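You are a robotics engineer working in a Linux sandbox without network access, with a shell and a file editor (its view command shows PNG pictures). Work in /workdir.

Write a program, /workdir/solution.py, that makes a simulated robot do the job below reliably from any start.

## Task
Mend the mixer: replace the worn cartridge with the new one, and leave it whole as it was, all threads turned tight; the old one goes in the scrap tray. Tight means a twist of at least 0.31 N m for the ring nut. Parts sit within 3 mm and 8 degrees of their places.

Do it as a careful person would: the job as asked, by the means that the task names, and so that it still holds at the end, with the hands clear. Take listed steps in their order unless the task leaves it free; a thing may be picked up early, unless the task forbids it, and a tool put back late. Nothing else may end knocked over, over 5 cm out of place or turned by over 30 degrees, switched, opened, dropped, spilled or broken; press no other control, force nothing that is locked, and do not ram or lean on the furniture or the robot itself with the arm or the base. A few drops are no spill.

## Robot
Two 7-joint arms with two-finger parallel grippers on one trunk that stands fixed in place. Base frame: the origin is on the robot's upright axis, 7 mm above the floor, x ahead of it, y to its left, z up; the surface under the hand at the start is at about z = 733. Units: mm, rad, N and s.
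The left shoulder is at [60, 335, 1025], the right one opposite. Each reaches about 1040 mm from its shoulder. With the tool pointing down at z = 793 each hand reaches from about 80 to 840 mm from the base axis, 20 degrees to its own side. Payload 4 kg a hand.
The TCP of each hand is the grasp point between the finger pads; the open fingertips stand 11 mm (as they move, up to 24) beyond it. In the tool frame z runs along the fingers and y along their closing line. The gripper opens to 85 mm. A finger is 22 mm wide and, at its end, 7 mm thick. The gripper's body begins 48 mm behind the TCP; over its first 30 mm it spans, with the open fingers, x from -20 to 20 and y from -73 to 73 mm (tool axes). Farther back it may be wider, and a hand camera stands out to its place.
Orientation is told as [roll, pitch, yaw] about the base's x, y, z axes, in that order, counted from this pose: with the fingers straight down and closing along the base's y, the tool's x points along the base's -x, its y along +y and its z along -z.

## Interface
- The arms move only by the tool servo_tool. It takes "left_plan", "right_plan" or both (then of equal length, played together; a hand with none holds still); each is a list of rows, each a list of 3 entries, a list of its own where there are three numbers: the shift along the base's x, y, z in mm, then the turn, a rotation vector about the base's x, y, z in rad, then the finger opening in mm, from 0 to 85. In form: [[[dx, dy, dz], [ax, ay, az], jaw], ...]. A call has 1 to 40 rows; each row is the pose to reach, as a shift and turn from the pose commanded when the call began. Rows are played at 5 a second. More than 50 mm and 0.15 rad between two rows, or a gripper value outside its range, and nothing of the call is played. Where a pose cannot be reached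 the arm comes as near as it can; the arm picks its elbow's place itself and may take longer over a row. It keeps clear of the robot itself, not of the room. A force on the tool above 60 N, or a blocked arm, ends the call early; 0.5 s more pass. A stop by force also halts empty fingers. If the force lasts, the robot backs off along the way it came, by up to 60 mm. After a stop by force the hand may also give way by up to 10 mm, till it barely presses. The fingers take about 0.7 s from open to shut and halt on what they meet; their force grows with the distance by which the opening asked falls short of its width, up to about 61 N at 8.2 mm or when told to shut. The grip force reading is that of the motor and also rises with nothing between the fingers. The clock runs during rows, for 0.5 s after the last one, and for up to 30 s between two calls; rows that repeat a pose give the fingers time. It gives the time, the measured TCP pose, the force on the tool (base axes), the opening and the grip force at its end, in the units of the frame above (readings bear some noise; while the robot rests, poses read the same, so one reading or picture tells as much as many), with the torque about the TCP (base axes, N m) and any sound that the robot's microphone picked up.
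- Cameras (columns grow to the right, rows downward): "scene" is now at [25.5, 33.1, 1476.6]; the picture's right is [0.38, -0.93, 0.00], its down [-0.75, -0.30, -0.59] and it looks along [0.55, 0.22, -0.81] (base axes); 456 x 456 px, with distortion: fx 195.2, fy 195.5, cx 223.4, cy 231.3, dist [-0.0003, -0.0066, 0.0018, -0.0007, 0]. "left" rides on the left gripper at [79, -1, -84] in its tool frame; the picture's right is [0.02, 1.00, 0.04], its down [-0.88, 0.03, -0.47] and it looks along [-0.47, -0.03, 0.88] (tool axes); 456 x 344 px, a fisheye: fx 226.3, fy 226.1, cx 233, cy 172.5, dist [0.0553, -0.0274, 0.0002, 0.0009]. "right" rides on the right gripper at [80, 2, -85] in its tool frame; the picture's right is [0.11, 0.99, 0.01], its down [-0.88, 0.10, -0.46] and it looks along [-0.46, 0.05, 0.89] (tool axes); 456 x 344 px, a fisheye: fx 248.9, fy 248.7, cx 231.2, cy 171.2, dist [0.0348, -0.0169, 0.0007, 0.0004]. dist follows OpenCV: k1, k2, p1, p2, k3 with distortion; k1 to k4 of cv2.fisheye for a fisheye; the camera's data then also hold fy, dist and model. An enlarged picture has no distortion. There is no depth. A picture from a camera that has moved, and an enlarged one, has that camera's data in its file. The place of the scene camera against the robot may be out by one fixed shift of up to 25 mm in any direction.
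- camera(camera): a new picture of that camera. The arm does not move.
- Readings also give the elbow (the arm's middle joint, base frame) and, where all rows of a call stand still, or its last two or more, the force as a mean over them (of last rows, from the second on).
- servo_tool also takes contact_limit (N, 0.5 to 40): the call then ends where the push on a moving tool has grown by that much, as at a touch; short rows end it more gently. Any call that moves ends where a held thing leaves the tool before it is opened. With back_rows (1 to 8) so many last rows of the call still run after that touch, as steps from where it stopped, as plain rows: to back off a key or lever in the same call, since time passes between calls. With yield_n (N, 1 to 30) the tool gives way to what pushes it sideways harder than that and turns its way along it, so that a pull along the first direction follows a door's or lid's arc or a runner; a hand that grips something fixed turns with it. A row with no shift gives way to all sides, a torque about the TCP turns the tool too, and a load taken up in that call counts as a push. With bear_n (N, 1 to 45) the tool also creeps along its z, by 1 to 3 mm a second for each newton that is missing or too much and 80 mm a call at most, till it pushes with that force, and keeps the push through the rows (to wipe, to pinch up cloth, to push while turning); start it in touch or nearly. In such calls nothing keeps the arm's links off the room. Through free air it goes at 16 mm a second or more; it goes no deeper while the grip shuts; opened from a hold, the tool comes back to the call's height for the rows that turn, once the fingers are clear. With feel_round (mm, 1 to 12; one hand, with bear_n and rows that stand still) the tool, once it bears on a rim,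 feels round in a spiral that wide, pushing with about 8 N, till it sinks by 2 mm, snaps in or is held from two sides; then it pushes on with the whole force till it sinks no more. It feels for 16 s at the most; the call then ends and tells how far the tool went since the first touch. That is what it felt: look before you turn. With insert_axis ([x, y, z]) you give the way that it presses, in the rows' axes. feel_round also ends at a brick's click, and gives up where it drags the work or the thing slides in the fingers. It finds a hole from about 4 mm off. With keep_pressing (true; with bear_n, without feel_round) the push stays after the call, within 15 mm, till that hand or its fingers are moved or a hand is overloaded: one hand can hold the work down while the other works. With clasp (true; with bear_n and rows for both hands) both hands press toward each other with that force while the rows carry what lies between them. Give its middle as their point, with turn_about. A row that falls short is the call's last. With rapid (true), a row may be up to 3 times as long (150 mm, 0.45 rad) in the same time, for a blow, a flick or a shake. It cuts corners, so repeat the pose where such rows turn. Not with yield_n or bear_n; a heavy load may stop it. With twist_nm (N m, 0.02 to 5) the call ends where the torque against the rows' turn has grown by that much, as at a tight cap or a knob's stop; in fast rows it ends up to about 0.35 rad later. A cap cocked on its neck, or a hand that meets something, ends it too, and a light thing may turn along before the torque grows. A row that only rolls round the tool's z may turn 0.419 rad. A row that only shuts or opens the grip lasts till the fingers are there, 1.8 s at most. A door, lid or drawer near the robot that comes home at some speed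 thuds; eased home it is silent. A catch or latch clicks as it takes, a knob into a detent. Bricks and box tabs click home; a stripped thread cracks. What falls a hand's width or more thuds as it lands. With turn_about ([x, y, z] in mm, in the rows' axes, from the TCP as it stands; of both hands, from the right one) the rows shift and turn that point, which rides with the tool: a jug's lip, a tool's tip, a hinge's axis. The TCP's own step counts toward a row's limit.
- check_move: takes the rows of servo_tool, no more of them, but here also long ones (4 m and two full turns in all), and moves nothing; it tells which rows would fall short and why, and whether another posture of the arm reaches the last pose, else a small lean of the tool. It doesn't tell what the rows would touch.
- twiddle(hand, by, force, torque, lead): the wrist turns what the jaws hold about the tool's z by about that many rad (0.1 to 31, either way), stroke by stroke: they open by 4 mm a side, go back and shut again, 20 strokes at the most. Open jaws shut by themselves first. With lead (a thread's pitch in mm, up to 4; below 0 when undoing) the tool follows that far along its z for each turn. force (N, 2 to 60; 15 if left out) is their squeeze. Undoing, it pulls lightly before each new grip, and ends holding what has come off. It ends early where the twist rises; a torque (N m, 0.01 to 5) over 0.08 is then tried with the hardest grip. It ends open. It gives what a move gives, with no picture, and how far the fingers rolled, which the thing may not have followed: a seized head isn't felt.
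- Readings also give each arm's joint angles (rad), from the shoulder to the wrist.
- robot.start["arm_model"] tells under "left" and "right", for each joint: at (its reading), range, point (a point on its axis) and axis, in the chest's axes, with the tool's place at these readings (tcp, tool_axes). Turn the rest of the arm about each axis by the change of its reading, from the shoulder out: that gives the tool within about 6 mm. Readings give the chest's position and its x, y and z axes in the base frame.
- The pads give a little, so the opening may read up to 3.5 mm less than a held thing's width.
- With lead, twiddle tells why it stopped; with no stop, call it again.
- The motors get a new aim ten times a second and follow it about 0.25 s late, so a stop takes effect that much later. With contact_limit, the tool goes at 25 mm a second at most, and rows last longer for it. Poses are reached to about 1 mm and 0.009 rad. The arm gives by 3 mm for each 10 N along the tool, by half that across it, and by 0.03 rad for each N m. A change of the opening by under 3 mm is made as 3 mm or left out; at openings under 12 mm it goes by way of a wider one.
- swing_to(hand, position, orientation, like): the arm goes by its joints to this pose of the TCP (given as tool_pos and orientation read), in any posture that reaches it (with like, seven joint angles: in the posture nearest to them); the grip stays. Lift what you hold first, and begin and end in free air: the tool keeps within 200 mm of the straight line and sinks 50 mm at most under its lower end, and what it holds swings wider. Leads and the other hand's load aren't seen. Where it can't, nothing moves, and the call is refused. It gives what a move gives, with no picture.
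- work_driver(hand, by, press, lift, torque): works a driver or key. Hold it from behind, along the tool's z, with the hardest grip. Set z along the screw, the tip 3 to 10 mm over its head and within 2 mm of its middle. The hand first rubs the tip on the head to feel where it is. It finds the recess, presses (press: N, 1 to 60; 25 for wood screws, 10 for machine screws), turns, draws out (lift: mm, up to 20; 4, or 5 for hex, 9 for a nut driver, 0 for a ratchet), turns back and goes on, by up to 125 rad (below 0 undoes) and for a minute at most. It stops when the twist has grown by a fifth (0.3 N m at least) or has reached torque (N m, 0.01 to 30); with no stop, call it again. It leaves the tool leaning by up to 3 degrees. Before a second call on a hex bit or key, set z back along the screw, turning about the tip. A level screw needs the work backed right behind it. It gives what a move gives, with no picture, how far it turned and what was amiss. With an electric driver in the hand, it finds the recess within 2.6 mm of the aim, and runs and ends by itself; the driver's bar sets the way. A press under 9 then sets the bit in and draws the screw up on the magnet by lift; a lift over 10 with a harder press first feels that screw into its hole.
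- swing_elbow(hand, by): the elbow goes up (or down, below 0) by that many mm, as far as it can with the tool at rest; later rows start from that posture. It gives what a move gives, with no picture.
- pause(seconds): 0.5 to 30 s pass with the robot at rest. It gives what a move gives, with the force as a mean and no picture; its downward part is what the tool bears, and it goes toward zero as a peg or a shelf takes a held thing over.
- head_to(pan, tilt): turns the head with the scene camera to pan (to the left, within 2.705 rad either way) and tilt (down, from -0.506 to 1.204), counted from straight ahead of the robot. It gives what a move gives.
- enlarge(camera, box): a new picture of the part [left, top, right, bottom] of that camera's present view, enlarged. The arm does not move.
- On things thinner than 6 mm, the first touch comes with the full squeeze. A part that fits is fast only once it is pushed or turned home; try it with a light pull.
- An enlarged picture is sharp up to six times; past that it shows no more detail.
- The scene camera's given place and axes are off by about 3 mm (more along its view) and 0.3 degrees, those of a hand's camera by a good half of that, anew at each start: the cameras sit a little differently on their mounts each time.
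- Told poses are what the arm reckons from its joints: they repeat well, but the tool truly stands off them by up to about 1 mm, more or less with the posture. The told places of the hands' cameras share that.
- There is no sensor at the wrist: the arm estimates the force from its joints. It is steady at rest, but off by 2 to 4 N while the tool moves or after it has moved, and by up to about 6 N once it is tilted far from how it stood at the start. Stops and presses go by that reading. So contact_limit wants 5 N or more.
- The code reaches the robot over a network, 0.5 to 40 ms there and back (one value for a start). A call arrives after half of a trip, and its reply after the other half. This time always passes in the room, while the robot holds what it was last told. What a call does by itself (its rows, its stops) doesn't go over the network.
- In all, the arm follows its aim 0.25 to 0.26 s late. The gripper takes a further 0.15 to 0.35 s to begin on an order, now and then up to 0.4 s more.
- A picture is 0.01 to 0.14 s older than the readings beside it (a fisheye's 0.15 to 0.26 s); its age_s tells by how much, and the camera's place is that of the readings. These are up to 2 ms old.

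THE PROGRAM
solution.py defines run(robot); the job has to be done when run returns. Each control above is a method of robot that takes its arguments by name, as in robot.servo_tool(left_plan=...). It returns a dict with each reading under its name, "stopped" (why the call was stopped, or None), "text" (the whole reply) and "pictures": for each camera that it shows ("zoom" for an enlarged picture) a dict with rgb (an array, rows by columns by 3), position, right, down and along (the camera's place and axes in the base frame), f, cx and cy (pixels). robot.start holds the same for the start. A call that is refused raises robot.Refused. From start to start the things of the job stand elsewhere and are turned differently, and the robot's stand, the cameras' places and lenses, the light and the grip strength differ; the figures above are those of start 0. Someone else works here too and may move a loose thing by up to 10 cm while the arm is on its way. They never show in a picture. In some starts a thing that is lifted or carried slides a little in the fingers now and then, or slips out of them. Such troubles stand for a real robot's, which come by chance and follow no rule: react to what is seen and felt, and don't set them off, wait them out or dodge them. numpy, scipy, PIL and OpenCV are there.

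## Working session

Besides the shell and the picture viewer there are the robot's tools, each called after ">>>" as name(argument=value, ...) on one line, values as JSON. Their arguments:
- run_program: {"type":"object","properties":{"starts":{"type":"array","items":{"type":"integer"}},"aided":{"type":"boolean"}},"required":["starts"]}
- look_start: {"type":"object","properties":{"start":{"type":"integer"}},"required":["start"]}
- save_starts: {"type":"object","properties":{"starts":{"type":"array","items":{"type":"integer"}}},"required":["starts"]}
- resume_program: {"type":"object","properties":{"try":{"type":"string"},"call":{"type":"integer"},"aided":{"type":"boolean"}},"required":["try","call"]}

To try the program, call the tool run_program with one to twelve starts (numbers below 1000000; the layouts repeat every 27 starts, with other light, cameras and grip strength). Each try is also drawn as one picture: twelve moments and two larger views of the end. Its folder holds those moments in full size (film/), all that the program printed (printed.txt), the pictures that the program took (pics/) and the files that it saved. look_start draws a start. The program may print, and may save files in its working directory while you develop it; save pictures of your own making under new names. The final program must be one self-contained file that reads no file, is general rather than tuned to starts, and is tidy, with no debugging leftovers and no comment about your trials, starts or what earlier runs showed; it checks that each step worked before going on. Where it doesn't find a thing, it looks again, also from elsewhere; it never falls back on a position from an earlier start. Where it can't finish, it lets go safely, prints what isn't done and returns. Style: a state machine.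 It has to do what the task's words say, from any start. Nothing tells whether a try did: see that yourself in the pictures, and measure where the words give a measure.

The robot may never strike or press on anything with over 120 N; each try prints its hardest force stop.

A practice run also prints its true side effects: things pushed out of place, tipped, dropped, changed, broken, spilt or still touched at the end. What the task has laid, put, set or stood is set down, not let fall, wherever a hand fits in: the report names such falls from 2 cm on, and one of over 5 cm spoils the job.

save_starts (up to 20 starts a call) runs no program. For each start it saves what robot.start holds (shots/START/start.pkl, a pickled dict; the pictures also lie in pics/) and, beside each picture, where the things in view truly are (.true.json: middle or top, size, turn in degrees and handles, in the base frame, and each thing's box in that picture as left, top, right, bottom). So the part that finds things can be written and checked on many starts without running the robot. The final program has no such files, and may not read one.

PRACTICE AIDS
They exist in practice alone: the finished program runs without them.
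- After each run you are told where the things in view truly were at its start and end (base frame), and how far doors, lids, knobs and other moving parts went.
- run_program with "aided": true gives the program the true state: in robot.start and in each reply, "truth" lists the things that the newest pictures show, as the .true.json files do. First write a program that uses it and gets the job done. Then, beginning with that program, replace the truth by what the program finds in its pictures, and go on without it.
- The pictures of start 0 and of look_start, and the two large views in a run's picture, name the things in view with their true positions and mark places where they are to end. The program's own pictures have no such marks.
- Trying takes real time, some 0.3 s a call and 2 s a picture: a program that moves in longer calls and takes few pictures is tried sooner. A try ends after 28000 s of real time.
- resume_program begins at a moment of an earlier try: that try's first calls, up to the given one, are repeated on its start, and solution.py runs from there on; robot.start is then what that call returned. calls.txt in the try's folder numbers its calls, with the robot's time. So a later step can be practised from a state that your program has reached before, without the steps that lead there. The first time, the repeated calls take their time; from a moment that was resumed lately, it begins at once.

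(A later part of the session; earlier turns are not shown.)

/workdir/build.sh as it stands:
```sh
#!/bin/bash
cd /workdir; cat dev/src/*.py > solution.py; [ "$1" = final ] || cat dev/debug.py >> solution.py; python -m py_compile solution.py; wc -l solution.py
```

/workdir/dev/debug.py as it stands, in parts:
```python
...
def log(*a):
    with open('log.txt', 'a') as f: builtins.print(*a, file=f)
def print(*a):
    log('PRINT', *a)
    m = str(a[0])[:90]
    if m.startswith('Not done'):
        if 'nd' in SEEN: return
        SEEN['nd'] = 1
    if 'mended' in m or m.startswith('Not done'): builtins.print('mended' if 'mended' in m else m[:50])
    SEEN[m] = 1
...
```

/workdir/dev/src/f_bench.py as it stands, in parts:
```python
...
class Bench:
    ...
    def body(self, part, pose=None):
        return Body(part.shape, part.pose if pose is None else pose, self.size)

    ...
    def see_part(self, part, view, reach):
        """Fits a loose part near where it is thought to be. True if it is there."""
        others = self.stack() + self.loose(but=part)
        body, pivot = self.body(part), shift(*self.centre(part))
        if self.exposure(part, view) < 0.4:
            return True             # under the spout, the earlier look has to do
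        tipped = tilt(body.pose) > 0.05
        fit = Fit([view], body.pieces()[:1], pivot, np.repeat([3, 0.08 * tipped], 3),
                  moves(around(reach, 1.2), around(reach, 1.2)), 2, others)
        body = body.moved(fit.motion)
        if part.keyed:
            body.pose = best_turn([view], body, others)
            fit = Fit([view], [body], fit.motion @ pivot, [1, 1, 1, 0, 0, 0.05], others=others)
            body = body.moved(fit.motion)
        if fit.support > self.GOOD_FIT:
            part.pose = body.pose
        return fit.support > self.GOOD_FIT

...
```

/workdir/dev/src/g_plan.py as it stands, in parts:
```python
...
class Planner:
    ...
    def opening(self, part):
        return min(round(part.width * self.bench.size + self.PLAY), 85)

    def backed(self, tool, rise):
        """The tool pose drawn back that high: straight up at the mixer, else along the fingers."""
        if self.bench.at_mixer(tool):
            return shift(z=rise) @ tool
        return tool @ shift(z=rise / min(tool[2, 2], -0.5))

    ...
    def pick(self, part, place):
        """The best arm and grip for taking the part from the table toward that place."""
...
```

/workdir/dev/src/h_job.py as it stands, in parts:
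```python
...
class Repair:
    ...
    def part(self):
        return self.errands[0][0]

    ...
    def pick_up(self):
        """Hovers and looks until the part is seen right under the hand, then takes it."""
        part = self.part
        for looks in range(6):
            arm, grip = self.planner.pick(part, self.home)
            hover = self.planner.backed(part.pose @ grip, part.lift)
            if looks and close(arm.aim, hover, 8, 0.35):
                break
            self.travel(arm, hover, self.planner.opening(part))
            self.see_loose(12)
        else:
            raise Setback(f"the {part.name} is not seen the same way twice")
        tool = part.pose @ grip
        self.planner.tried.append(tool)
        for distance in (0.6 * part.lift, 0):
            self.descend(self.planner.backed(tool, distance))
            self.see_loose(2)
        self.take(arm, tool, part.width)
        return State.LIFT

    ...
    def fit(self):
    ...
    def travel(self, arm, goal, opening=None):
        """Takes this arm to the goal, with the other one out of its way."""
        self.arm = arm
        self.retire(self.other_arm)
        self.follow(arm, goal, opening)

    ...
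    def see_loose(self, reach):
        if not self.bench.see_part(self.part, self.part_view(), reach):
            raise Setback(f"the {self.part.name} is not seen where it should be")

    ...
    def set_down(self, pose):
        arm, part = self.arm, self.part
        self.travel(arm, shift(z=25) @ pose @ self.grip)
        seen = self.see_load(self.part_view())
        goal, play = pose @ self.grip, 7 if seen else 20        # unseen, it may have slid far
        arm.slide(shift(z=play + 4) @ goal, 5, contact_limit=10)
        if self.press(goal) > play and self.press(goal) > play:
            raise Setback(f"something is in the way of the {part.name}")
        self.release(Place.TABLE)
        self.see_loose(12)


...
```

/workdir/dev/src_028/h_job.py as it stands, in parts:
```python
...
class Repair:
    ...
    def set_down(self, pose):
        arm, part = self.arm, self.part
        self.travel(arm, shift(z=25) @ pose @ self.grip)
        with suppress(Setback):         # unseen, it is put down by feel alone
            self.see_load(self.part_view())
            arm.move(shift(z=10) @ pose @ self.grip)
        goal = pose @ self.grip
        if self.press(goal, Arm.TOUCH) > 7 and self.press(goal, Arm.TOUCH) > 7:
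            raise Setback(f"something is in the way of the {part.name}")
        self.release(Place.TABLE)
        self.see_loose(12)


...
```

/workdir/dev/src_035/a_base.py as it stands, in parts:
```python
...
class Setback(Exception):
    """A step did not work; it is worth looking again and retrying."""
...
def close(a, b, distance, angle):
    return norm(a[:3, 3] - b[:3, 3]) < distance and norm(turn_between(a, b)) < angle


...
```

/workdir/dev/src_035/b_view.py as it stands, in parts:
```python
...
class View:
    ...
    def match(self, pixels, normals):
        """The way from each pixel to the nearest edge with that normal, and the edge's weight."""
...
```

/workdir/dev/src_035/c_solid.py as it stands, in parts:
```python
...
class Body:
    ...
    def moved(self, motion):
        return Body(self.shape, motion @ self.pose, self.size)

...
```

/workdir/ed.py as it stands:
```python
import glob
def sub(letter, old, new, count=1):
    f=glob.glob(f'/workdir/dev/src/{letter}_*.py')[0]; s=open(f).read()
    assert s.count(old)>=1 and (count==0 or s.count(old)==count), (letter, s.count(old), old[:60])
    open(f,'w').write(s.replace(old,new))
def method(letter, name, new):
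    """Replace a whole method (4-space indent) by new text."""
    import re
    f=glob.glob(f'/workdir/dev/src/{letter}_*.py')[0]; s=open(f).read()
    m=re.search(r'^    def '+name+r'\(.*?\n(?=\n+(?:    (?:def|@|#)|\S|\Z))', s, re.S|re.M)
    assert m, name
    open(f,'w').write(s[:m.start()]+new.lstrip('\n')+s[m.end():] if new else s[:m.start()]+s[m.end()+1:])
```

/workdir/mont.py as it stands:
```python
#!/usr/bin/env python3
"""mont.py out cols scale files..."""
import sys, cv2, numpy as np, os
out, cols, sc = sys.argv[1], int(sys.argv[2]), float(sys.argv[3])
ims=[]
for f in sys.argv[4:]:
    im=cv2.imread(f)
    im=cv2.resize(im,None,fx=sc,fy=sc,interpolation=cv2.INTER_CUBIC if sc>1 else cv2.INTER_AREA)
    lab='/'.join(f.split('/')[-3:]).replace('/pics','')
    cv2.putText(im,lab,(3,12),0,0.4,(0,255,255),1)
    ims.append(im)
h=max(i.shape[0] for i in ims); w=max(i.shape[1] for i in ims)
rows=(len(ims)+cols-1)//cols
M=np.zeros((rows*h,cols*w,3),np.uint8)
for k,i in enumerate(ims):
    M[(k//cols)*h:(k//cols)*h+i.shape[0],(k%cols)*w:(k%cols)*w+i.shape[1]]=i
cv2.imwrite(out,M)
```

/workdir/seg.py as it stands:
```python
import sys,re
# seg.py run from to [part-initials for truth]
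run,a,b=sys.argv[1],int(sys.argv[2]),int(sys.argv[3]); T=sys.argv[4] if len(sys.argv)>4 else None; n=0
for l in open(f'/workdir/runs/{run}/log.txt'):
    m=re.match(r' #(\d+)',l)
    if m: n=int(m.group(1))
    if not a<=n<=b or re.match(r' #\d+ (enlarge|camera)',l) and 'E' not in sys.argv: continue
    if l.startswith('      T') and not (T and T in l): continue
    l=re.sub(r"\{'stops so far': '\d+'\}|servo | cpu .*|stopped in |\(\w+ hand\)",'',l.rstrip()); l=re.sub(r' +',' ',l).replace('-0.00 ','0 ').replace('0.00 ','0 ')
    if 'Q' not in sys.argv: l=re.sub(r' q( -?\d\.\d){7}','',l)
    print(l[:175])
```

```bash
cd /workdir; f() { python seg.py $1 $2 $3 "T $4" | grep -v "likelier" | sed -E 's/ Tz [-0-9.]+//' | cut -c1-150; }; f 040_start82 200 232 worn
```

```text
 #200 r t349.1 3x[0.1 0.6 -5.0|0 0 0.00|85] -> 579.5 82.5 810.5 | 0.002 0.002 -1.634 F 0.3 -2.2 3.0 gap 85.1
 #201 r t350.2 3x[-0.0 0.1 -13.4|0 0 0.00|85] {'contact_limit': 10} -> 579.2 82.5 796.6 | 0.002 0.000 -1.634 F 1.2 -2.4 3.1 gap 85.1
 fit see_part sup 0.60 d [ 0.15 -0.23 0. ] deg [0.07 0.04 0.11] at [614.17 80.4 763.54] yaw 176.8
 fit see_part sup 0.61 d [ 0.01 0.01 -0.02] deg [-0. 0. -0.1] at [614.17 80.36 763.52] yaw 176.7
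 #203 r t353.5 3x[0.0 0.0 -5.0|0 0 0.00|85] -> 579.5 83.1 791.9 | 0.002 0.002 -1.634 F -0.5 -2.3 4.1 gap 85.1
 #204 r t355.0 5x[-0.0 -0.2 -22.7|0 0 0.00|85] {'contact_limit': 10} -> 579.6 82.0 768.4 | 0.002 0.000 -1.634 F 0.7 -3.9 3.3 gap 85.1
 fit see_part sup 0.58 d [0.25 0.14 0.19] deg [ 0.05 -0.01 0.17] at [614.43 80.59 763.71] yaw 176.9
 fit see_part sup 0.61 d [-0.01 0.01 -0.02] deg [ 0. 0. -0.21] at [614.41 80.5 763.69] yaw 176.6
 #206 r t359.0 2x[0.0 0.0 0.0|0 0 0.00|0] -> 579.7 82.9 768.9 | -0.004 0.002 -1.628 F 1.0 -3.2 2.0 gap 70.3
 T worn cartridge [580.0, 82.0, 763.0] -93.0 90 [739.0, 787.0]
== lift worn cartridge call 206 t 359.0
 #207 r t361.0 8x[0.0 0.0 46.0|0 0 0.00|0] -> 579.8 82.8 798.4 | -0.002 0.000 -1.628 F 0.4 -2.6 1.4 gap 33.7 STOP row 5 : the held thing left the tool
 T worn cartridge [562.0, 82.0, 763.0] -93.0 90 [739.0, 787.0]
 UNSEEN [ 0. -0. 0.] [-0. 0. -0.]
== choose worn cartridge call 208 t 361.0
== scrap worn cartridge call 208 t 361.0
 #210 r t363.1 6x[0.0 0.0 96.3|0 0 0.00|0] -> 579.6 82.8 894.6 | -0.002 0.000 -1.628 F -0.2 -2.3 0.1 gap 33.7
 T worn cartridge [562.0, 83.0, 859.0] -93.0 90 [835.0, 883.0]
 #211 r t366.6 15x[59.7 -341.1 0.0|0 0 -1.31|0] -> 639.4 -258.6 894.2 | 0.002 0.000 -2.937 F 1.3 -2.0 -0.2 gap 33.7
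 T worn cartridge [635.0, -242.0, 859.0] -168.0 90 [834.0, 883.0]
 T worn cartridge [635.0, -241.0, 859.0] -168.0 90 [834.0, 883.0]
 #214 r t368.4 5x[57.3 12.7 0.0|0 0 -0.00|0] -> 696.5 -245.9 894.5 | 0.000 0.002 -2.937 F 0.2 -2.3 1.4 gap 33.7
 T worn cartridge [692.0, -229.0, 859.0] -168.0 90 [835.0, 883.0]
 #215 r t370.2 6x[0.1 0.1 -96.2|0 0 -0.00|0] -> 698.2 -245.4 802.4 | -0.002 0.003 -2.938 F -1.2 -4.2 6.2 gap 33.7
 T worn cartridge [694.0, -228.0, 767.0] -168.0 90 [743.0, 791.0]
 UNSEEN [ 0. -0. 0.] [-0. 0. -0.]
 #217 r t371.2 2x[-1.5 -0.4 -5.1|0 0 0.00|0] {'contact_limit': 10} -> 698.0 -245.4 802.5 | 0.002 0.009 -2.936 F -3.4 -3.7 13.4 gap 33.7
 T worn cartridge [694.0, -228.0, 767.0] -168.0 90 [742.0, 791.0]
 #218 r t372.3 8x[0.0 0.0 -30.2|0 0 0.00|0] {'contact_limit': 6.0} -> 697.1 -245.2 802.6 | 0.007 0.002 -2.936 F 0.0 -3.4 1.5 gap 33.7 STOP row 3 : the
 T worn cartridge [693.0, -228.0, 767.0] -168.0 91 [742.0, 791.0]
 #219 r t373.4 9x[-0.4 -0.6 -35.5|0 0 -0.00|0] {'contact_limit': 6.0} -> 696.0 -245.7 802.3 | 0.005 0.007 -2.937 F 0.8 -2.2 2.9 gap 33.7 STOP row 3 : 
 T worn cartridge [692.0, -229.0, 767.0] -168.0 90 [742.0, 791.0]
PRINT Setback in SCRAP: something is in the way of the worn cartridge
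== recover worn cartridge call 219 t 373.4
 #220 r t374.4 2x[0.0 0.0 0.0|0 0 0.00|0] -> 695.1 -245.8 802.5 | 0.001 0.000 -2.937 F 1.7 -3.5 0.9 gap 33.7
 T worn cartridge [691.0, -229.0, 767.0] -168.0 90 [742.0, 791.0]
 #221 r t375.9 5x[-0.4 0.2 46.0|0 0 0.00|0] -> 694.9 -246.0 848.9 | 0.003 0.000 -2.937 F 0.6 -2.5 -0.9 gap 33.7
 T worn cartridge [690.0, -229.0, 813.0] -168.0 90 [789.0, 837.0]
== choose worn cartridge call 221 t 375.9
== scrap worn cartridge call 221 t 375.9
 T worn cartridge [690.0, -229.0, 813.0] -168.0 90 [788.0, 837.0]
 #223 r t377.7 5x[0.0 0.0 49.9|0 0 0.00|0] -> 695.4 -245.5 898.1 | 0.003 0.000 -2.937 F 0.7 -2.0 -0.5 gap 33.7
 T worn cartridge [691.0, -229.0, 862.0] -168.0 90 [838.0, 887.0]
 #224 r t379.2 5x[-52.7 -11.1 0.1|0 0 0.00|0] -> 642.0 -257.1 898.1 | 0.002 -0.007 -2.935 F -0.1 -2.8 0.0 gap 33.7
 T worn cartridge [637.0, -240.0, 862.0] -168.0 90 [838.0, 887.0]
 T worn cartridge [637.0, -240.0, 863.0] -168.0 90 [838.0, 887.0]
 #227 r t381.1 5x[54.2 10.8 0.0|0 0 0.00|0] -> 696.8 -245.9 898.7 | 0.002 -0.005 -2.936 F 1.1 -2.6 -0.3 gap 33.7
 T worn cartridge [692.0, -229.0, 863.0] -168.0 90 [839.0, 887.0]
 #228 r t383.1 7x[-0.1 -0.1 -100.2|0 0 0.00|0] -> 697.1 -245.9 802.3 | -0.001 -0.005 -2.935 F -1.1 -2.5 9.6 gap 33.7
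 T worn cartridge [692.0, -229.0, 767.0] -168.0 90 [743.0, 791.0]
 UNSEEN [ 0. -0. 0.] [-0. 0. -0.]
 #230 r t384.1 2x[-0.5 -0.2 -5.0|0 0 0.00|0] {'contact_limit': 10} -> 697.4 -245.8 802.4 | 0.000 -0.009 -2.932 F -2.0 -3.1 14.7 gap 33.7
 #231 r t385.2 8x[0.0 0.0 -30.2|0 0 0.00|0] {'contact_limit': 6.0} -> 697.6 -246.1 802.4 | 0.005 -0.009 -2.932 F 0.6 -1.3 2.4 gap 33.7 STOP row 3 : th
 T worn cartridge [693.0, -229.0, 767.0] -168.0 90 [742.0, 791.0]
 #232 r t386.3 9x[-1.0 0.0 -35.3|0 0 -0.00|0] {'contact_limit': 6.0} -> 696.6 -246.1 802.4 | 0.003 -0.010 -2.932 F -0.1 -2.7 1.2 gap 33.7 STOP row 3 :
 T worn cartridge [691.0, -229.0, 767.0] -168.0 90 [742.0, 791.0]
PRINT Setback in SCRAP: something is in the way of the worn cartridge
== recover worn cartridge call 232 t 386.3
```

```bash
cd /workdir; f() { python seg.py $1 $2 $3 "T $4" | grep -v "likelier" | sed -E 's/ Tz [-0-9.]+//' | cut -c1-150; }; f 040_start170 193 204 worn | grep -v "^ #"; f 040_start170 218 238 worn| grep -v "^ #"; f 040_start170 449 463 new;  python mont.py tmp/m.png 5 0.65 $(ls runs/040_start170/fit_{19[6-9],20[0-3],22[1-9],45[2-9],460}.jpg 2>/dev/null | head -5)
```

```text
 stance 2 sup 0.53 footing [644. 201. 737.] centre [644. 202. 753.] tilt 90
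== pick_up worn cartridge call 195 t 321.2
FOOT 35.2
 fit see_part sup 0.43 d [-0.75 0.58 0.4 ] deg [-0.97 0.09 -0.62] at [640.73 175.78 753.66] yaw -93.5
 fit see_part sup 0.46 d [ 0.09 -0.05 -0.03] deg [ 0. -0. 0.64] at [641.11 175.71 753.63] yaw -92.9
FOOT 35.2
 fit see_part sup 0.31 d [-0.15 -0.28 -0.6 ] deg [-1.38 0. -0.79] at [640.59 175.48 753.67] yaw -92.5
 fit see_part sup 0.33 d [-0.02 -0.01 -0.03] deg [0. 0. 0.27] at [640.7 175.46 753.65] yaw 62.7
PRINT Setback in PICK_UP: the worn cartridge is not seen where it should be
== recover worn cartridge call 202 t 342.2
== find worn cartridge call 204 t 346.4
 stance 2 sup 0.54 footing [646. 201. 737.] centre [643. 201. 753.] tilt 90
== pick_up worn cartridge call 220 t 393.8
FOOT 35.2
 fit see_part sup 0.46 d [-0.17 0.94 0. ] deg [-0.79 0.07 -0.63] at [640.93 175.51 753.43] yaw -93.6
 fit see_part sup 0.49 d [ 0.09 -0.04 0.01] deg [ 0. -0. 0.66] at [641.32 175.44 753.44] yaw -93.1
FOOT 35.2
 fit see_part sup 0.36 d [-0.34 -0.74 -0.49] deg [ 0.9 -0.04 0.12] at [641.04 174.7 752.53] yaw -93.7
 fit see_part sup 0.42 d [0.03 0.02 0.01] deg [ 0. 0. -0.06] at [641.04 174.71 752.54] yaw -93.8
FOOT 35.2
 fit see_part sup 0.43 d [-0.72 -0.35 0.34] deg [-1. 0.1 -0.69] at [640.01 174.39 753.35] yaw -93.5
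 fit see_part sup 0.47 d [ 0.11 -0.04 -0.05] deg [-0. -0. 0.64] at [640.42 174.33 753.31] yaw -92.9
FOOT 35.2
 fit see_part sup 0.36 d [ 0.6 0.83 -0.31] deg [ 0.88 -0.05 0.2 ] at [641.11 175.14 752.59] yaw -93.5
 fit see_part sup 0.44 d [ 0.02 0. -0.04] deg [-0. -0. -0.05] at [641.11 175.15 752.55] yaw -93.6
FOOT 35.2
 fit see_part sup 0.48 d [-0.3 0.17 0.18] deg [-0.9 0.09 -0.78] at [640.44 175.34 753.16] yaw -93.5
 fit see_part sup 0.50 d [ 0.04 -0.04 -0.09] deg [-0. -0. 0.55] at [640.73 175.28 753.07] yaw -93.0
FOOT 35.2
 fit see_part sup 0.36 d [ 0.53 -0.27 -0.43] deg [ 0.91 -0.13 0.24] at [641.37 175. 752.21] yaw -93.6
 fit see_part sup 0.45 d [ 0.03 0.01 -0. ] deg [ 0. 0. -0.07] at [641.36 175.01 752.21] yaw -93.6
PRINT Setback in PICK_UP: the worn cartridge is not seen the same way twice
== recover worn cartridge call 234 t 429.1
== find worn cartridge call 236 t 433.4
 #449 l t908.6 16x[7.6 28.5 -0.1|0 0 1.40|85] -> 649.7 178.6 882.9 | 0.003 0.000 2.887 F -1.7 -1.7 1.0 gap 85.1
 #450 l t912.3 16x[7.3 28.3 0.1|0 0 1.40|85] -> 656.9 206.1 883.5 | -0.002 0.002 -1.990 F 1.5 0.6 0.6 gap 85.1
 stance 2 sup 0.59 footing [644. 179. 737.] centre [643. 180. 752.] tilt 90
== pick_up new cartridge call 451 t 912.3
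FOOT 48
 #453 l t926.6 7x[-17.5 -22.9 0.0|0.24 -0.18 -0.40|39] -> 639.8 183.4 883.2 | 0.000 0.300 -2.398 F 1.5 0.7 0.7 gap 38.9
 #454 l t928.3 6x[-0.2 0.1 -68.9|0 0 -0.00|39] -> 639.0 184.0 813.8 | 0.000 0.300 -2.397 F 0.5 0.6 2.3 gap 38.9
 fit see_part sup 0.47 d [0.01 0.54 0.76] deg [-0.01 0.02 0.17] at [628.86 157.84 752.88] yaw 57.7
 fit see_part sup 0.54 d [-0.05 -0.05 -0.18] deg [-0. 0. 0.03] at [628.82 157.78 752.7 ] yaw 57.7
FOOT 48
 #456 l t933.1 3x[1.4 1.5 -5.0|0 0 0.00|39] -> 640.7 184.9 809.2 | 0.000 0.300 -2.397 F 0.7 0.5 2.7 gap 38.9
 #457 l t934.2 3x[2.8 2.8 -12.6|0 0 0.00|39] {'contact_limit': 10} -> 643.4 188.0 796.5 | 0.000 0.300 -2.397 F 1.6 -1.5 1.9 gap 38.9
 fit see_part sup 0.39 d [ 0.06 0.02 -0.58] deg [ 0.1 -0.08 0.02] at [628.89 157.8 752.06] yaw 57.6
 fit see_part sup 0.47 d [-0.1 -0.09 -0.25] deg [-0. 0. 0.] at [628.79 157.71 751.81] yaw 57.6
 #459 l t937.1 3x[1.1 1.0 -5.0|0 0 0.00|39] -> 644.8 189.3 791.5 | 0.000 0.300 -2.397 F 0.1 1.0 0.6 gap 38.9
 #460 l t938.3 5x[5.0 4.6 -22.6|0 0 0.00|39] {'contact_limit': 10} -> 646.1 189.1 790.4 | -0.002 0.300 -2.397 F 1.0 -1.2 3.4 gap 38.9 STOP row 3 : the
PRINT Setback in PICK_UP: the fingers meet something over the new cartridge
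== recover new cartridge call 460 t 938.3
 #461 l t939.2 2x[0.0 0.0 0.0|0 0 0.00|39] -> 644.9 189.6 790.3 | 0.000 0.300 -2.397 F 0.7 -0.8 2.8 gap 38.9
 #462 l t940.7 5x[-10.4 -9.7 46.0|0 0 0.00|39] -> 633.9 179.1 836.3 | 0.000 0.300 -2.397 F 0.9 0.4 2.3 gap 38.9
== find new cartridge call 462 t 940.7
```

View /workdir/tmp/m.png

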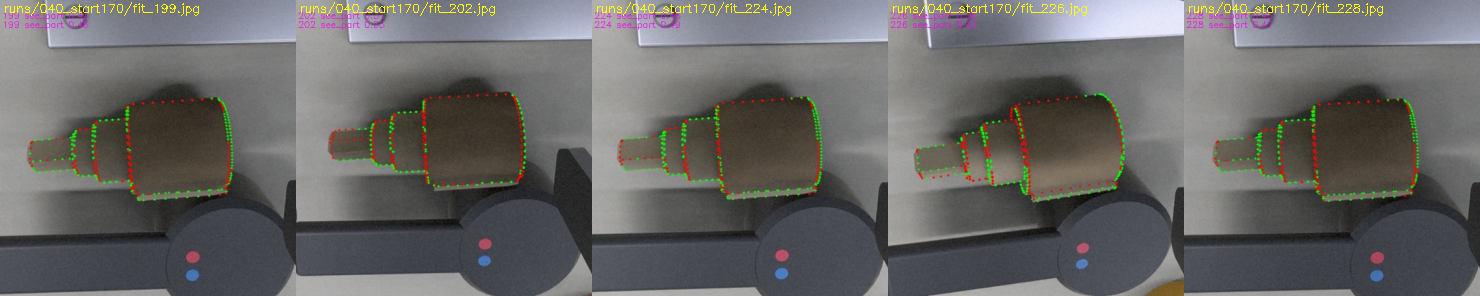

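```bash
cd /workdir; cat > tmp/e4.py <<'E'
import sys; sys.path.insert(0,'/workdir')
from ed import *
sub('h','''        for looks in range(6):
            arm, grip = self.planner.pick(part, self.home)
            hover = self.planner.backed(part.pose @ grip, part.lift)
            if looks and close(arm.aim, hover, 8, 0.35):
                break
            self.travel(arm, hover, self.planner.opening(part))
            self.see_loose(12)
        else:
            raise Setback(f"the {part.name} is not seen the same way twice")
        tool = part.pose @ grip
''','''        for looks, reach in enumerate((12, 12, 6, 2)):
            arm, grip = self.planner.pick(part, self.home)
            tool = part.pose @ grip
            hover = self.planner.backed(tool, part.lift)
            if looks and close(arm.aim, hover, 8, 0.35):
                break
            self.travel(arm, hover, self.planner.opening(part))
            self.see_loose(reach)
''')
sub('f','''            body = body.moved(fit.motion)
        if fit.support > self.GOOD_FIT:
            part.pose = body.pose
        return fit.support > self.GOOD_FIT
''','''            body = body.moved(fit.motion)
        seen = fit.support > (self.FAIR_FIT if part.fallen else self.GOOD_FIT)
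        if seen:
            part.pose = body.pose
        return seen
''')
sub('h','''        goal, play = pose @ self.grip, 7 if seen else 20        # unseen, it may have slid far
''','''        goal = pose @ self.grip
        play = 7 if seen else 20 + 5 * self.setbacks        # unseen, it may have slid far
''')
E
python tmp/e4.py; ./build.sh; f() { python seg.py $1 $2 $3 "T $4" | grep -v "likelier" | sed -E 's/ Tz [-0-9.]+//' | cut -c1-150; }; f 040_start145 318 352 new
```

```text
2163 solution.py
 #318 l t568.6 2x[0.0 0.0 0.0|0 0 0.00|0] -> 441.1 -140.4 803.3 | -0.002 -0.002 0.197 F -1.7 1.2 0.4 gap 23.2
 T new cartridge [439.0, -141.0, 779.0] -169.0 0 [742.0, 816.0]
== lift new cartridge call 318 t 568.6
 #319 l t570.7 8x[0.0 0.0 46.0|0 0 0.00|0] -> 441.0 -139.9 849.3 | -0.002 -0.002 0.197 F -3.0 2.0 1.1 gap 23.2
 T new cartridge [439.0, -141.0, 825.0] -169.0 0 [788.0, 862.0]
 slid [-0.1 0.5 0.4] [ 1. -0. -0.]
== choose new cartridge call 320 t 570.7
== fit new cartridge call 320 t 570.7
 T new cartridge [439.0, -141.0, 824.0] -169.0 0 [788.0, 861.0]
 #322 l t573.1 6x[0.0 0.0 84.4|0 0 0.00|0] -> 440.8 -139.9 933.9 | -0.002 -0.002 0.197 F -0.9 0.4 0.6 gap 23.2
 T new cartridge [439.0, -141.0, 910.0] -169.0 0 [873.0, 946.0]
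 #323 l t578.2 23x[242.9 490.7 -0.0|-0.01 -0.01 1.32|0] -> 683.3 350.7 933.4 | -0.008 0.000 1.515 F -2.0 1.1 0.2 gap 23.2
 T new cartridge [684.0, 348.0, 909.0] -93.0 0 [873.0, 946.0]
 #324 l t579.3 3x[0.2 -0.0 -11.8|0 0 0.00|0] -> 684.2 350.6 922.1 | -0.009 0.000 1.524 F -3.8 1.4 0.7 gap 23.2
 T new cartridge [685.0, 349.0, 898.0] -93.0 0 [861.0, 934.0]
 slid [-0.2 0.6 0.6] [ 0. 0. -0.]
 fit see_mixer sup 0.53 d [ 0.14 0.06 -0.25] deg [ 0.08 0.12 -0.11] at [684.16 350.53 740.7 ] yaw -93.2
 #326 l t581.3 3x[-0.3 -0.0 -5.5|0 0 -0.00|0] -> 683.6 350.4 915.9 | -0.009 0.000 1.515 F -0.4 1.2 0.8 gap 23.2
 T new cartridge [684.0, 348.0, 892.0] -101.0 0 [855.0, 929.0]
 #327 l t583.0 12x[0.1 0.1 -46.9|0 0 0.00|0] {'contact_limit': 6.0} -> 683.9 350.6 905.9 | -0.007 0.002 1.520 F -1.7 0.3 -0.5 gap 23.2 STOP row 6 : th
 T new cartridge [684.0, 349.0, 882.0] -101.0 0 [845.0, 919.0]
 #328 l t600.1 1x[0.0 0.0 0.0|0 0 0.00|0] {'bear_n': 10, 'feel_round': 3} -> 682.9 351.0 905.4 | -0.024 0.004 1.533 F 4.7 0.2 8.1 gap 23.2 {'the left 
 T new cartridge [684.0, 349.0, 881.0] -100.0 1 [844.0, 918.0]
 #329 l t601.1 10x[0.0 0.0 -36.1|0 0.02 -0.02|0] {'contact_limit': 6.0} -> 682.9 351.1 905.4 | -0.024 0.006 1.533 F -1.4 0.5 0.3 gap 23.2 STOP row 3 :
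PRINT Setback in FIT: the new cartridge catches over its seat
== recover new cartridge call 329 t 601.1
 #330 l t602.0 2x[0.0 0.0 0.0|0 0 0.00|0] -> 682.9 351.2 905.4 | -0.024 0.006 1.533 F -1.6 0.5 0.2 gap 23.2
 #331 l t603.5 5x[0.0 0.0 46.0|0 0 0.00|0] -> 682.8 351.1 951.9 | -0.024 0.006 1.531 F -2.4 0.3 -0.9 gap 23.2
 T new cartridge [683.0, 349.0, 928.0] -100.0 1 [891.0, 965.0]
== choose new cartridge call 331 t 603.5
== fit new cartridge call 331 t 603.5
 #333 l t604.5 2x[0.8 -0.5 0.0|0.01 0.02 -0.02|0] -> 683.7 350.9 950.7 | -0.007 -0.002 1.517 F -2.2 1.4 1.4 gap 23.2
 T new cartridge [684.0, 349.0, 927.0] -101.0 0 [890.0, 963.0]
 #334 l t605.8 4x[0.0 -0.1 -29.6|0 0 0.00|0] -> 683.7 350.7 921.3 | -0.007 0.000 1.517 F -0.7 0.2 1.0 gap 23.2
 T new cartridge [684.0, 349.0, 897.0] -101.0 0 [861.0, 934.0]
 slid [-0.2 0.6 0.9] [ 0. -0. -7.]
 fit see_mixer sup 0.52 d [-0.01 0.02 0.07] deg [ 0.09 0.13 -0.03] at [684.21 350.55 740.77] yaw -93.3
 #336 l t608.0 3x[-0.0 0.0 -0.2|0 0 0.12|0] -> 683.7 351.0 921.0 | -0.007 0.000 1.642 F -0.9 0.5 0.8 gap 23.2
 T new cartridge [684.0, 349.0, 897.0] -94.0 0 [860.0, 934.0]
 slid [-0.2 0.6 0.9] [ 0. -0. -7.]
 fit see_mixer sup 0.55 d [ 0.07 -0.06 0.4 ] deg [0.17 0.22 0.58] at [684.31 350.65 741.17] yaw -92.7
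 #338 l t610.0 3x[-0.0 -0.3 -4.4|0 0 0.01|0] -> 684.0 350.3 917.0 | -0.003 -0.005 1.647 F -1.6 -0.9 0.9 gap 23.2
 T new cartridge [684.0, 348.0, 893.0] -93.0 0 [856.0, 929.0]
 #339 l t611.5 12x[-0.2 0.1 -47.3|0 0 0.00|0] {'contact_limit': 6.0} -> 683.6 350.0 906.8 | -0.003 -0.005 1.647 F -1.0 -0.8 -0.1 gap 23.2 STOP row 5 :
 T new cartridge [684.0, 348.0, 883.0] -93.0 0 [846.0, 919.0]
 #340 l t629.2 1x[0.0 0.0 0.0|0 0 0.00|0] {'bear_n': 10, 'feel_round': 3} -> 683.9 350.0 894.6 | 0.002 -0.002 1.630 F -2.9 5.0 5.3 gap 23.2 {'the left
 T new cartridge [684.0, 348.0, 871.0] -94.0 0 [834.0, 907.0]
 #341 l t630.3 7x[0.0 0.0 -25.1|0 -0.01 0.02|0] {'contact_limit': 6.0} -> 683.9 350.0 894.5 | 0.002 0.000 1.637 F -1.9 2.3 -0.5 gap 23.2 STOP row 3 : 
 #342 l t631.4 3x[-0.4 0.5 -5.0|0 0 0.01|0] -> 683.6 349.9 894.5 | -0.003 -0.002 1.635 F -2.8 1.4 8.4 gap 23.2
 #343 l t632.5 3x[-0.6 0.3 -5.0|0 0 0.01|0] -> 683.5 349.9 894.5 | -0.005 -0.002 1.637 F -4.8 1.8 14.6 gap 23.2
 #344 l t633.6 3x[-1.0 0.4 -5.0|0 0 0.01|0] -> 683.5 350.1 894.1 | -0.007 -0.001 1.651 F -5.9 1.9 20.5 gap 23.2
 T new cartridge [684.0, 348.0, 870.0] -93.0 0 [833.0, 907.0]
 #345 l t634.7 3x[-1.2 0.4 -5.0|0 0 -0.00|0] -> 683.4 350.2 892.7 | -0.016 -0.002 1.654 F -4.4 1.6 24.4 gap 23.2
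 T new cartridge [684.0, 348.0, 869.0] -93.0 1 [832.0, 905.0]
 #346 l t635.9 3x[-0.9 0.3 -5.0|0 0.01 -0.00|0] -> 683.5 350.4 892.2 | -0.014 0.000 1.654 F -5.2 0.6 31.9 gap 23.2
 T new cartridge [684.0, 348.0, 868.0] -93.0 1 [831.0, 905.0]
 #347 l t637.0 3x[-1.0 0.1 -5.0|0 0.01 -0.00|0] -> 683.9 350.3 891.9 | -0.010 -0.002 1.654 F -5.4 -1.9 35.1 gap 23.2
 T new cartridge [684.0, 348.0, 868.0] -93.0 0 [831.0, 905.0]
 #348 l t638.1 3x[-1.1 -0.4 -5.0|0 0 -0.00|0] -> 683.7 350.5 887.4 | -0.010 -0.006 1.646 F -3.4 -1.6 36.4 gap 23.2
 T new cartridge [684.0, 348.0, 863.0] -94.0 0 [827.0, 900.0]
 #349 l t639.2 3x[-0.7 -0.3 -5.0|0 0 0.00|0] -> 683.8 350.8 881.7 | -0.007 -0.003 1.649 F -2.4 0.2 34.3 gap 23.2
 T new cartridge [684.0, 349.0, 858.0] -93.0 0 [821.0, 894.0]
 #350 l t640.3 3x[-0.5 0.0 -5.0|0 0 0.00|0] -> 683.7 350.8 877.6 | -0.009 -0.002 1.649 F -4.1 -0.1 35.6 gap 23.2
 T new cartridge [684.0, 349.0, 854.0] -93.0 0 [817.0, 890.0]
 #351 l t641.4 3x[-0.8 -0.0 -5.0|0 0 0.00|0] -> 683.7 350.8 875.9 | -0.009 -0.003 1.649 F -4.2 -0.9 37.5 gap 23.2
 T new cartridge [684.0, 349.0, 852.0] -93.0 0 [815.0, 889.0]
 #352 l t642.5 3x[-0.8 -0.2 -5.0|0 0 0.00|0] -> 683.9 350.8 875.9 | -0.007 -0.005 1.649 F -4.1 -0.5 45.5 gap 23.2
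 T new cartridge [684.0, 349.0, 852.0] -93.0 0 [815.0, 888.0]
```

```bash
cd /workdir; ./build.sh; cat > verdict.py <<'E'
import sys,re,glob,numpy as np
# end state of aided debug runs from their truth lines
for run in sys.argv[1:]:
  for d in sorted(glob.glob(f'/workdir/runs/{run}*')):
    T={};F={};tz='-';sb=[];end='';n=0
    for l in open(d+'/log.txt'):
        m=re.match(r' #(\d+)',l)
        if m: n=m.group(1)
        m=re.match(r' +T (.*?) \[(.*?)\] (\S+) (\S+)',l)
        if m: k=m.group(1); T[k]=np.array(eval(m.group(2))+(float(m.group(3)),)); F.setdefault(k,T[k])
        if 'twist of' in l: tz=l.split()[-3]
        if l.startswith('PRINT Setback'): sb.append(l[17:].replace('the ','').replace('stopped in ','').strip()[:48]+'@'+n)
        if 'mended' in l: end='mended'
        if 'Traceback' in l: end='CRASH'
        if 'leant' in l or 'leans' in l: sb.append('LEAN@'+n)
    print(d.split('start')[-1],end,n,'Tz',tz,*(f"{k.split()[-1][:3]}{(T[k]-F[k])[2]:+.0f}" for k in ('mixer lever','stop ring','dome cover','ring nut') if k in T),f"yaw{(T['mixer lever']-F['mixer lever'])[3]:+.0f}",sb[:6] or '')
E
```

```text
2163 solution.py
```

>>> run_program(starts=[189,190,191,192,193,194,195,196,197,198,199,200], aided=true)

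```text
start 189: the program ran to its end; ended at 568 s after 359 calls; force stops 0; side effects: none; picture: runs/041_start189/film.png
truly, at the start (base frame, mm): new cartridge middle [726.0, 388.0, 769.0], turned -31.0 degrees; mixer lever middle [646.0, 460.0, 868.0], turned -84.0 degrees; dome cover middle [649.0, 429.0, 840.0], turned -84.0 degrees; scrap tray top [511.0, 220.0, 737.0], turned -85.0 degrees; scrap tray middle [511.0, 220.0, 746.0], turned -85.0 degrees
truly, at the end (base frame, mm): new cartridge middle [649.0, 427.0, 841.0], turned -84.0 degrees; stop ring middle [649.0, 428.0, 857.0], turned -84.0 degrees; mixer lever middle [646.0, 459.0, 869.0], turned -84.0 degrees; ring nut middle [649.0, 429.0, 838.0], turned -170.0 degrees; dome cover middle [649.0, 429.0, 840.0], turned -84.0 degrees; worn cartridge middle [511.0, 217.0, 773.0], turned -85.0 degrees; scrap tray top [511.0, 220.0, 737.0], turned -85.0 degrees
mended

start 190: the program ran to its end; ended at 728 s after 451 calls; force stops 0; side effects: none; picture: runs/041_start190/film.png
truly, at the start (base frame, mm): new cartridge middle [731.0, 19.0, 783.0], turned -36.0 degrees; mixer lever middle [691.0, 154.0, 880.0], turned -87.0 degrees; dome cover middle [692.0, 124.0, 852.0], turned -87.0 degrees; scrap tray top [699.0, -256.0, 752.0], turned -137.0 degrees
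truly, at the end (base frame, mm): new cartridge middle [693.0, 123.0, 853.0], turned -87.0 degrees; stop ring middle [693.0, 124.0, 868.0], turned -86.0 degrees; mixer lever middle [691.0, 154.0, 880.0], turned -87.0 degrees; ring nut middle [692.0, 124.0, 850.0], turned -135.0 degrees; dome cover middle [692.0, 124.0, 852.0], turned -86.0 degrees; worn cartridge middle [700.0, -258.0, 787.0], turned -102.0 degrees; scrap tray top [699.0, -256.0, 752.0], turned -137.0 degrees
mended

start 191: the program ran to its end; ended at 691 s after 437 calls; force stops 0; side effects: none; picture: runs/041_start191/film.png
truly, at the start (base frame, mm): new cartridge middle [595.0, 191.0, 784.0], turned -109.0 degrees; mixer lever middle [694.0, 291.0, 884.0], turned -91.0 degrees; dome cover middle [694.0, 260.0, 856.0], turned -91.0 degrees; scrap tray top [695.0, -48.0, 752.0], turned -85.0 degrees
truly, at the end (base frame, mm): new cartridge middle [694.0, 258.0, 857.0], turned -92.0 degrees; stop ring middle [694.0, 260.0, 872.0], turned -91.0 degrees; mixer lever middle [695.0, 291.0, 884.0], turned -92.0 degrees; ring nut middle [694.0, 260.0, 853.0], turned 135.0 degrees; dome cover middle [694.0, 260.0, 856.0], turned -92.0 degrees; worn cartridge middle [697.0, -51.0, 788.0], turned -93.0 degrees; scrap tray top [695.0, -48.0, 752.0], turned -85.0 degrees
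mended

start 192: the program ran to its end; ended at 637 s after 395 calls; force stops 0; side effects: none; picture: runs/041_start192/film.png
truly, at the start (base frame, mm): new cartridge middle [571.0, -33.0, 778.0], turned 13.0 degrees; mixer lever middle [701.0, 96.0, 874.0], turned -96.0 degrees; dome cover middle [698.0, 66.0, 847.0], turned -96.0 degrees; scrap tray top [581.0, -167.0, 747.0], turned -170.0 degrees; scrap tray middle [581.0, -167.0, 756.0], turned -170.0 degrees
truly, at the end (base frame, mm): new cartridge middle [698.0, 65.0, 848.0], turned -96.0 degrees; stop ring middle [698.0, 66.0, 863.0], turned -96.0 degrees; mixer lever middle [701.0, 96.0, 875.0], turned -96.0 degrees; dome cover middle [698.0, 66.0, 847.0], turned -95.0 degrees; worn cartridge middle [581.0, -167.0, 782.0], turned -112.0 degrees; scrap tray top [581.0, -167.0, 747.0], turned -170.0 degrees
mended

start 193: the program ran to its end; ended at 629 s after 389 calls; force stops 0; side effects: none; picture: runs/041_start193/film.png
truly, at the start (base frame, mm): new cartridge middle [698.0, 134.0, 779.0], turned 69.0 degrees; mixer lever middle [600.0, 260.0, 874.0], turned -91.0 degrees; dome cover middle [600.0, 230.0, 847.0], turned -91.0 degrees; scrap tray top [642.0, 12.0, 748.0], turned -172.0 degrees; scrap tray middle [642.0, 12.0, 759.0], turned -172.0 degrees
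truly, at the end (base frame, mm): new cartridge middle [600.0, 229.0, 848.0], turned -91.0 degrees; mixer lever middle [600.0, 260.0, 874.0], turned -91.0 degrees; ring nut middle [600.0, 230.0, 845.0], turned -127.0 degrees; dome cover middle [600.0, 230.0, 847.0], turned -91.0 degrees; worn cartridge middle [643.0, 10.0, 783.0], turned -121.0 degrees; scrap tray top [642.0, 12.0, 748.0], turned -172.0 degrees
mended

start 194: the program ran to its end; ended at 753 s after 454 calls; force stops 0; side effects: none; picture: runs/041_start194/film.png
truly, at the start (base frame, mm): new cartridge middle [501.0, 117.0, 770.0], turned -125.0 degrees; mixer lever middle [638.0, 78.0, 867.0], turned -95.0 degrees; dome cover middle [635.0, 48.0, 839.0], turned -95.0 degrees; scrap tray top [511.0, -147.0, 739.0], turned 48.0 degrees; scrap tray middle [511.0, -147.0, 749.0], turned 48.0 degrees
truly, at the end (base frame, mm): new cartridge middle [635.0, 46.0, 840.0], turned -95.0 degrees; stop ring middle [636.0, 47.0, 855.0], turned -95.0 degrees; mixer lever middle [638.0, 78.0, 867.0], turned -95.0 degrees; ring nut middle [635.0, 48.0, 837.0], turned -154.0 degrees; dome cover middle [635.0, 48.0, 839.0], turned -95.0 degrees; worn cartridge middle [511.0, -149.0, 774.0], turned -125.0 degrees; scrap tray top [511.0, -147.0, 739.0], turned 48.0 degrees
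mended

start 195: the program ran to its end; ended at 668 s after 423 calls; force stops 0; side effects: none; picture: runs/041_start195/film.png
truly, at the start (base frame, mm): new cartridge middle [728.0, -106.0, 770.0], turned -142.0 degrees; mixer lever middle [628.0, -72.0, 870.0], turned -84.0 degrees; dome cover middle [632.0, -103.0, 842.0], turned -84.0 degrees; scrap tray top [692.0, -292.0, 738.0], turned -44.0 degrees
truly, at the end (base frame, mm): new cartridge middle [632.0, -104.0, 843.0], turned -84.0 degrees; mixer lever middle [629.0, -72.0, 870.0], turned -84.0 degrees; dome cover middle [632.0, -103.0, 842.0], turned -84.0 degrees; worn cartridge middle [694.0, -293.0, 774.0], turned -68.0 degrees; scrap tray top [692.0, -292.0, 738.0], turned -44.0 degrees
mended

start 196: the program ran to its end; ended at 634 s after 395 calls; force stops 0; side effects: none; picture: runs/041_start196/film.png
truly, at the start (base frame, mm): new cartridge middle [544.0, -267.0, 783.0], turned -64.0 degrees; mixer lever middle [666.0, -293.0, 884.0], turned -84.0 degrees; dome cover middle [669.0, -324.0, 855.0], turned -84.0 degrees; scrap tray top [633.0, -523.0, 749.0], turned -65.0 degrees
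truly, at the end (base frame, mm): new cartridge middle [670.0, -326.0, 856.0], turned -84.0 degrees; mixer lever middle [666.0, -293.0, 884.0], turned -84.0 degrees; dome cover middle [669.0, -324.0, 855.0], turned -84.0 degrees; worn cartridge middle [635.0, -525.0, 786.0], turned -84.0 degrees; scrap tray top [633.0, -523.0, 749.0], turned -65.0 degrees; scrap tray middle [633.0, -523.0, 759.0], turned -65.0 degrees
mended

start 197: the program ran to its end; ended at 699 s after 435 calls; force stops 0; side effects: none; picture: runs/041_start197/film.png
truly, at the start (base frame, mm): new cartridge middle [511.0, 18.0, 772.0], turned -30.0 degrees; mixer lever middle [726.0, 202.0, 869.0], turned -97.0 degrees; dome cover middle [723.0, 171.0, 841.0], turned -97.0 degrees; scrap tray top [766.0, -161.0, 740.0], turned -125.0 degrees
truly, at the end (base frame, mm): new cartridge middle [723.0, 170.0, 842.0], turned -97.0 degrees; mixer lever middle [726.0, 201.0, 869.0], turned -97.0 degrees; dome cover middle [723.0, 171.0, 841.0], turned -88.0 degrees; worn cartridge middle [767.0, -163.0, 776.0], turned -97.0 degrees; scrap tray top [766.0, -161.0, 740.0], turned -125.0 degrees
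mended

start 198: the program ran to its end; ended at 569 s after 365 calls; force stops 0; side effects: none; picture: runs/041_start198/film.png
truly, at the start (base frame, mm): new cartridge middle [475.0, 128.0, 776.0], turned -49.0 degrees; mixer lever middle [627.0, 143.0, 874.0], turned -92.0 degrees; dome cover middle [626.0, 112.0, 846.0], turned -92.0 degrees; scrap tray top [529.0, -93.0, 744.0], turned -111.0 degrees; scrap tray middle [529.0, -93.0, 754.0], turned -111.0 degrees
truly, at the end (base frame, mm): new cartridge middle [626.0, 111.0, 848.0], turned -93.0 degrees; stop ring middle [626.0, 112.0, 863.0], turned -93.0 degrees; mixer lever middle [627.0, 143.0, 874.0], turned -93.0 degrees; ring nut middle [626.0, 112.0, 844.0], turned 162.0 degrees; dome cover middle [626.0, 112.0, 846.0], turned -93.0 degrees; worn cartridge middle [530.0, -95.0, 780.0], turned -92.0 degrees; scrap tray top [529.0, -93.0, 744.0], turned -111.0 degrees
mended

start 199: the program ran to its end; ended at 649 s after 411 calls; force stops 0; side effects: none; picture: runs/041_start199/film.png
truly, at the start (base frame, mm): new cartridge middle [604.0, 321.0, 779.0], turned 75.0 degrees; mixer lever middle [686.0, 381.0, 879.0], turned -93.0 degrees; dome cover middle [684.0, 349.0, 850.0], turned -93.0 degrees; scrap tray top [722.0, 159.0, 746.0], turned -125.0 degrees
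truly, at the end (base frame, mm): new cartridge middle [684.0, 348.0, 852.0], turned -94.0 degrees; stop ring middle [684.0, 349.0, 867.0], turned -93.0 degrees; mixer lever middle [686.0, 381.0, 879.0], turned -94.0 degrees; ring nut middle [684.0, 349.0, 848.0], turned -163.0 degrees; dome cover middle [684.0, 349.0, 850.0], turned -93.0 degrees; worn cartridge middle [722.0, 158.0, 783.0], turned -93.0 degrees; scrap tray top [722.0, 159.0, 746.0], turned -125.0 degrees
mended

start 200: the program ran to its end; ended at 678 s after 434 calls; force stops 0; side effects: none; picture: runs/041_start200/film.png
truly, at the start (base frame, mm): new cartridge middle [624.0, 5.0, 776.0], turned 127.0 degrees; mixer lever middle [636.0, 112.0, 874.0], turned -94.0 degrees; dome cover middle [633.0, 82.0, 846.0], turned -94.0 degrees; scrap tray top [481.0, -77.0, 745.0], turned 80.0 degrees; scrap tray middle [481.0, -77.0, 755.0], turned 80.0 degrees
truly, at the end (base frame, mm): new cartridge middle [633.0, 80.0, 848.0], turned -94.0 degrees; stop ring middle [633.0, 82.0, 863.0], turned -95.0 degrees; mixer lever middle [636.0, 112.0, 874.0], turned -94.0 degrees; ring nut middle [633.0, 82.0, 844.0], turned -37.0 degrees; dome cover middle [633.0, 82.0, 846.0], turned -95.0 degrees; worn cartridge middle [483.0, -80.0, 780.0], turned -94.0 degrees; scrap tray top [481.0, -77.0, 745.0], turned 80.0 degrees
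mended
```

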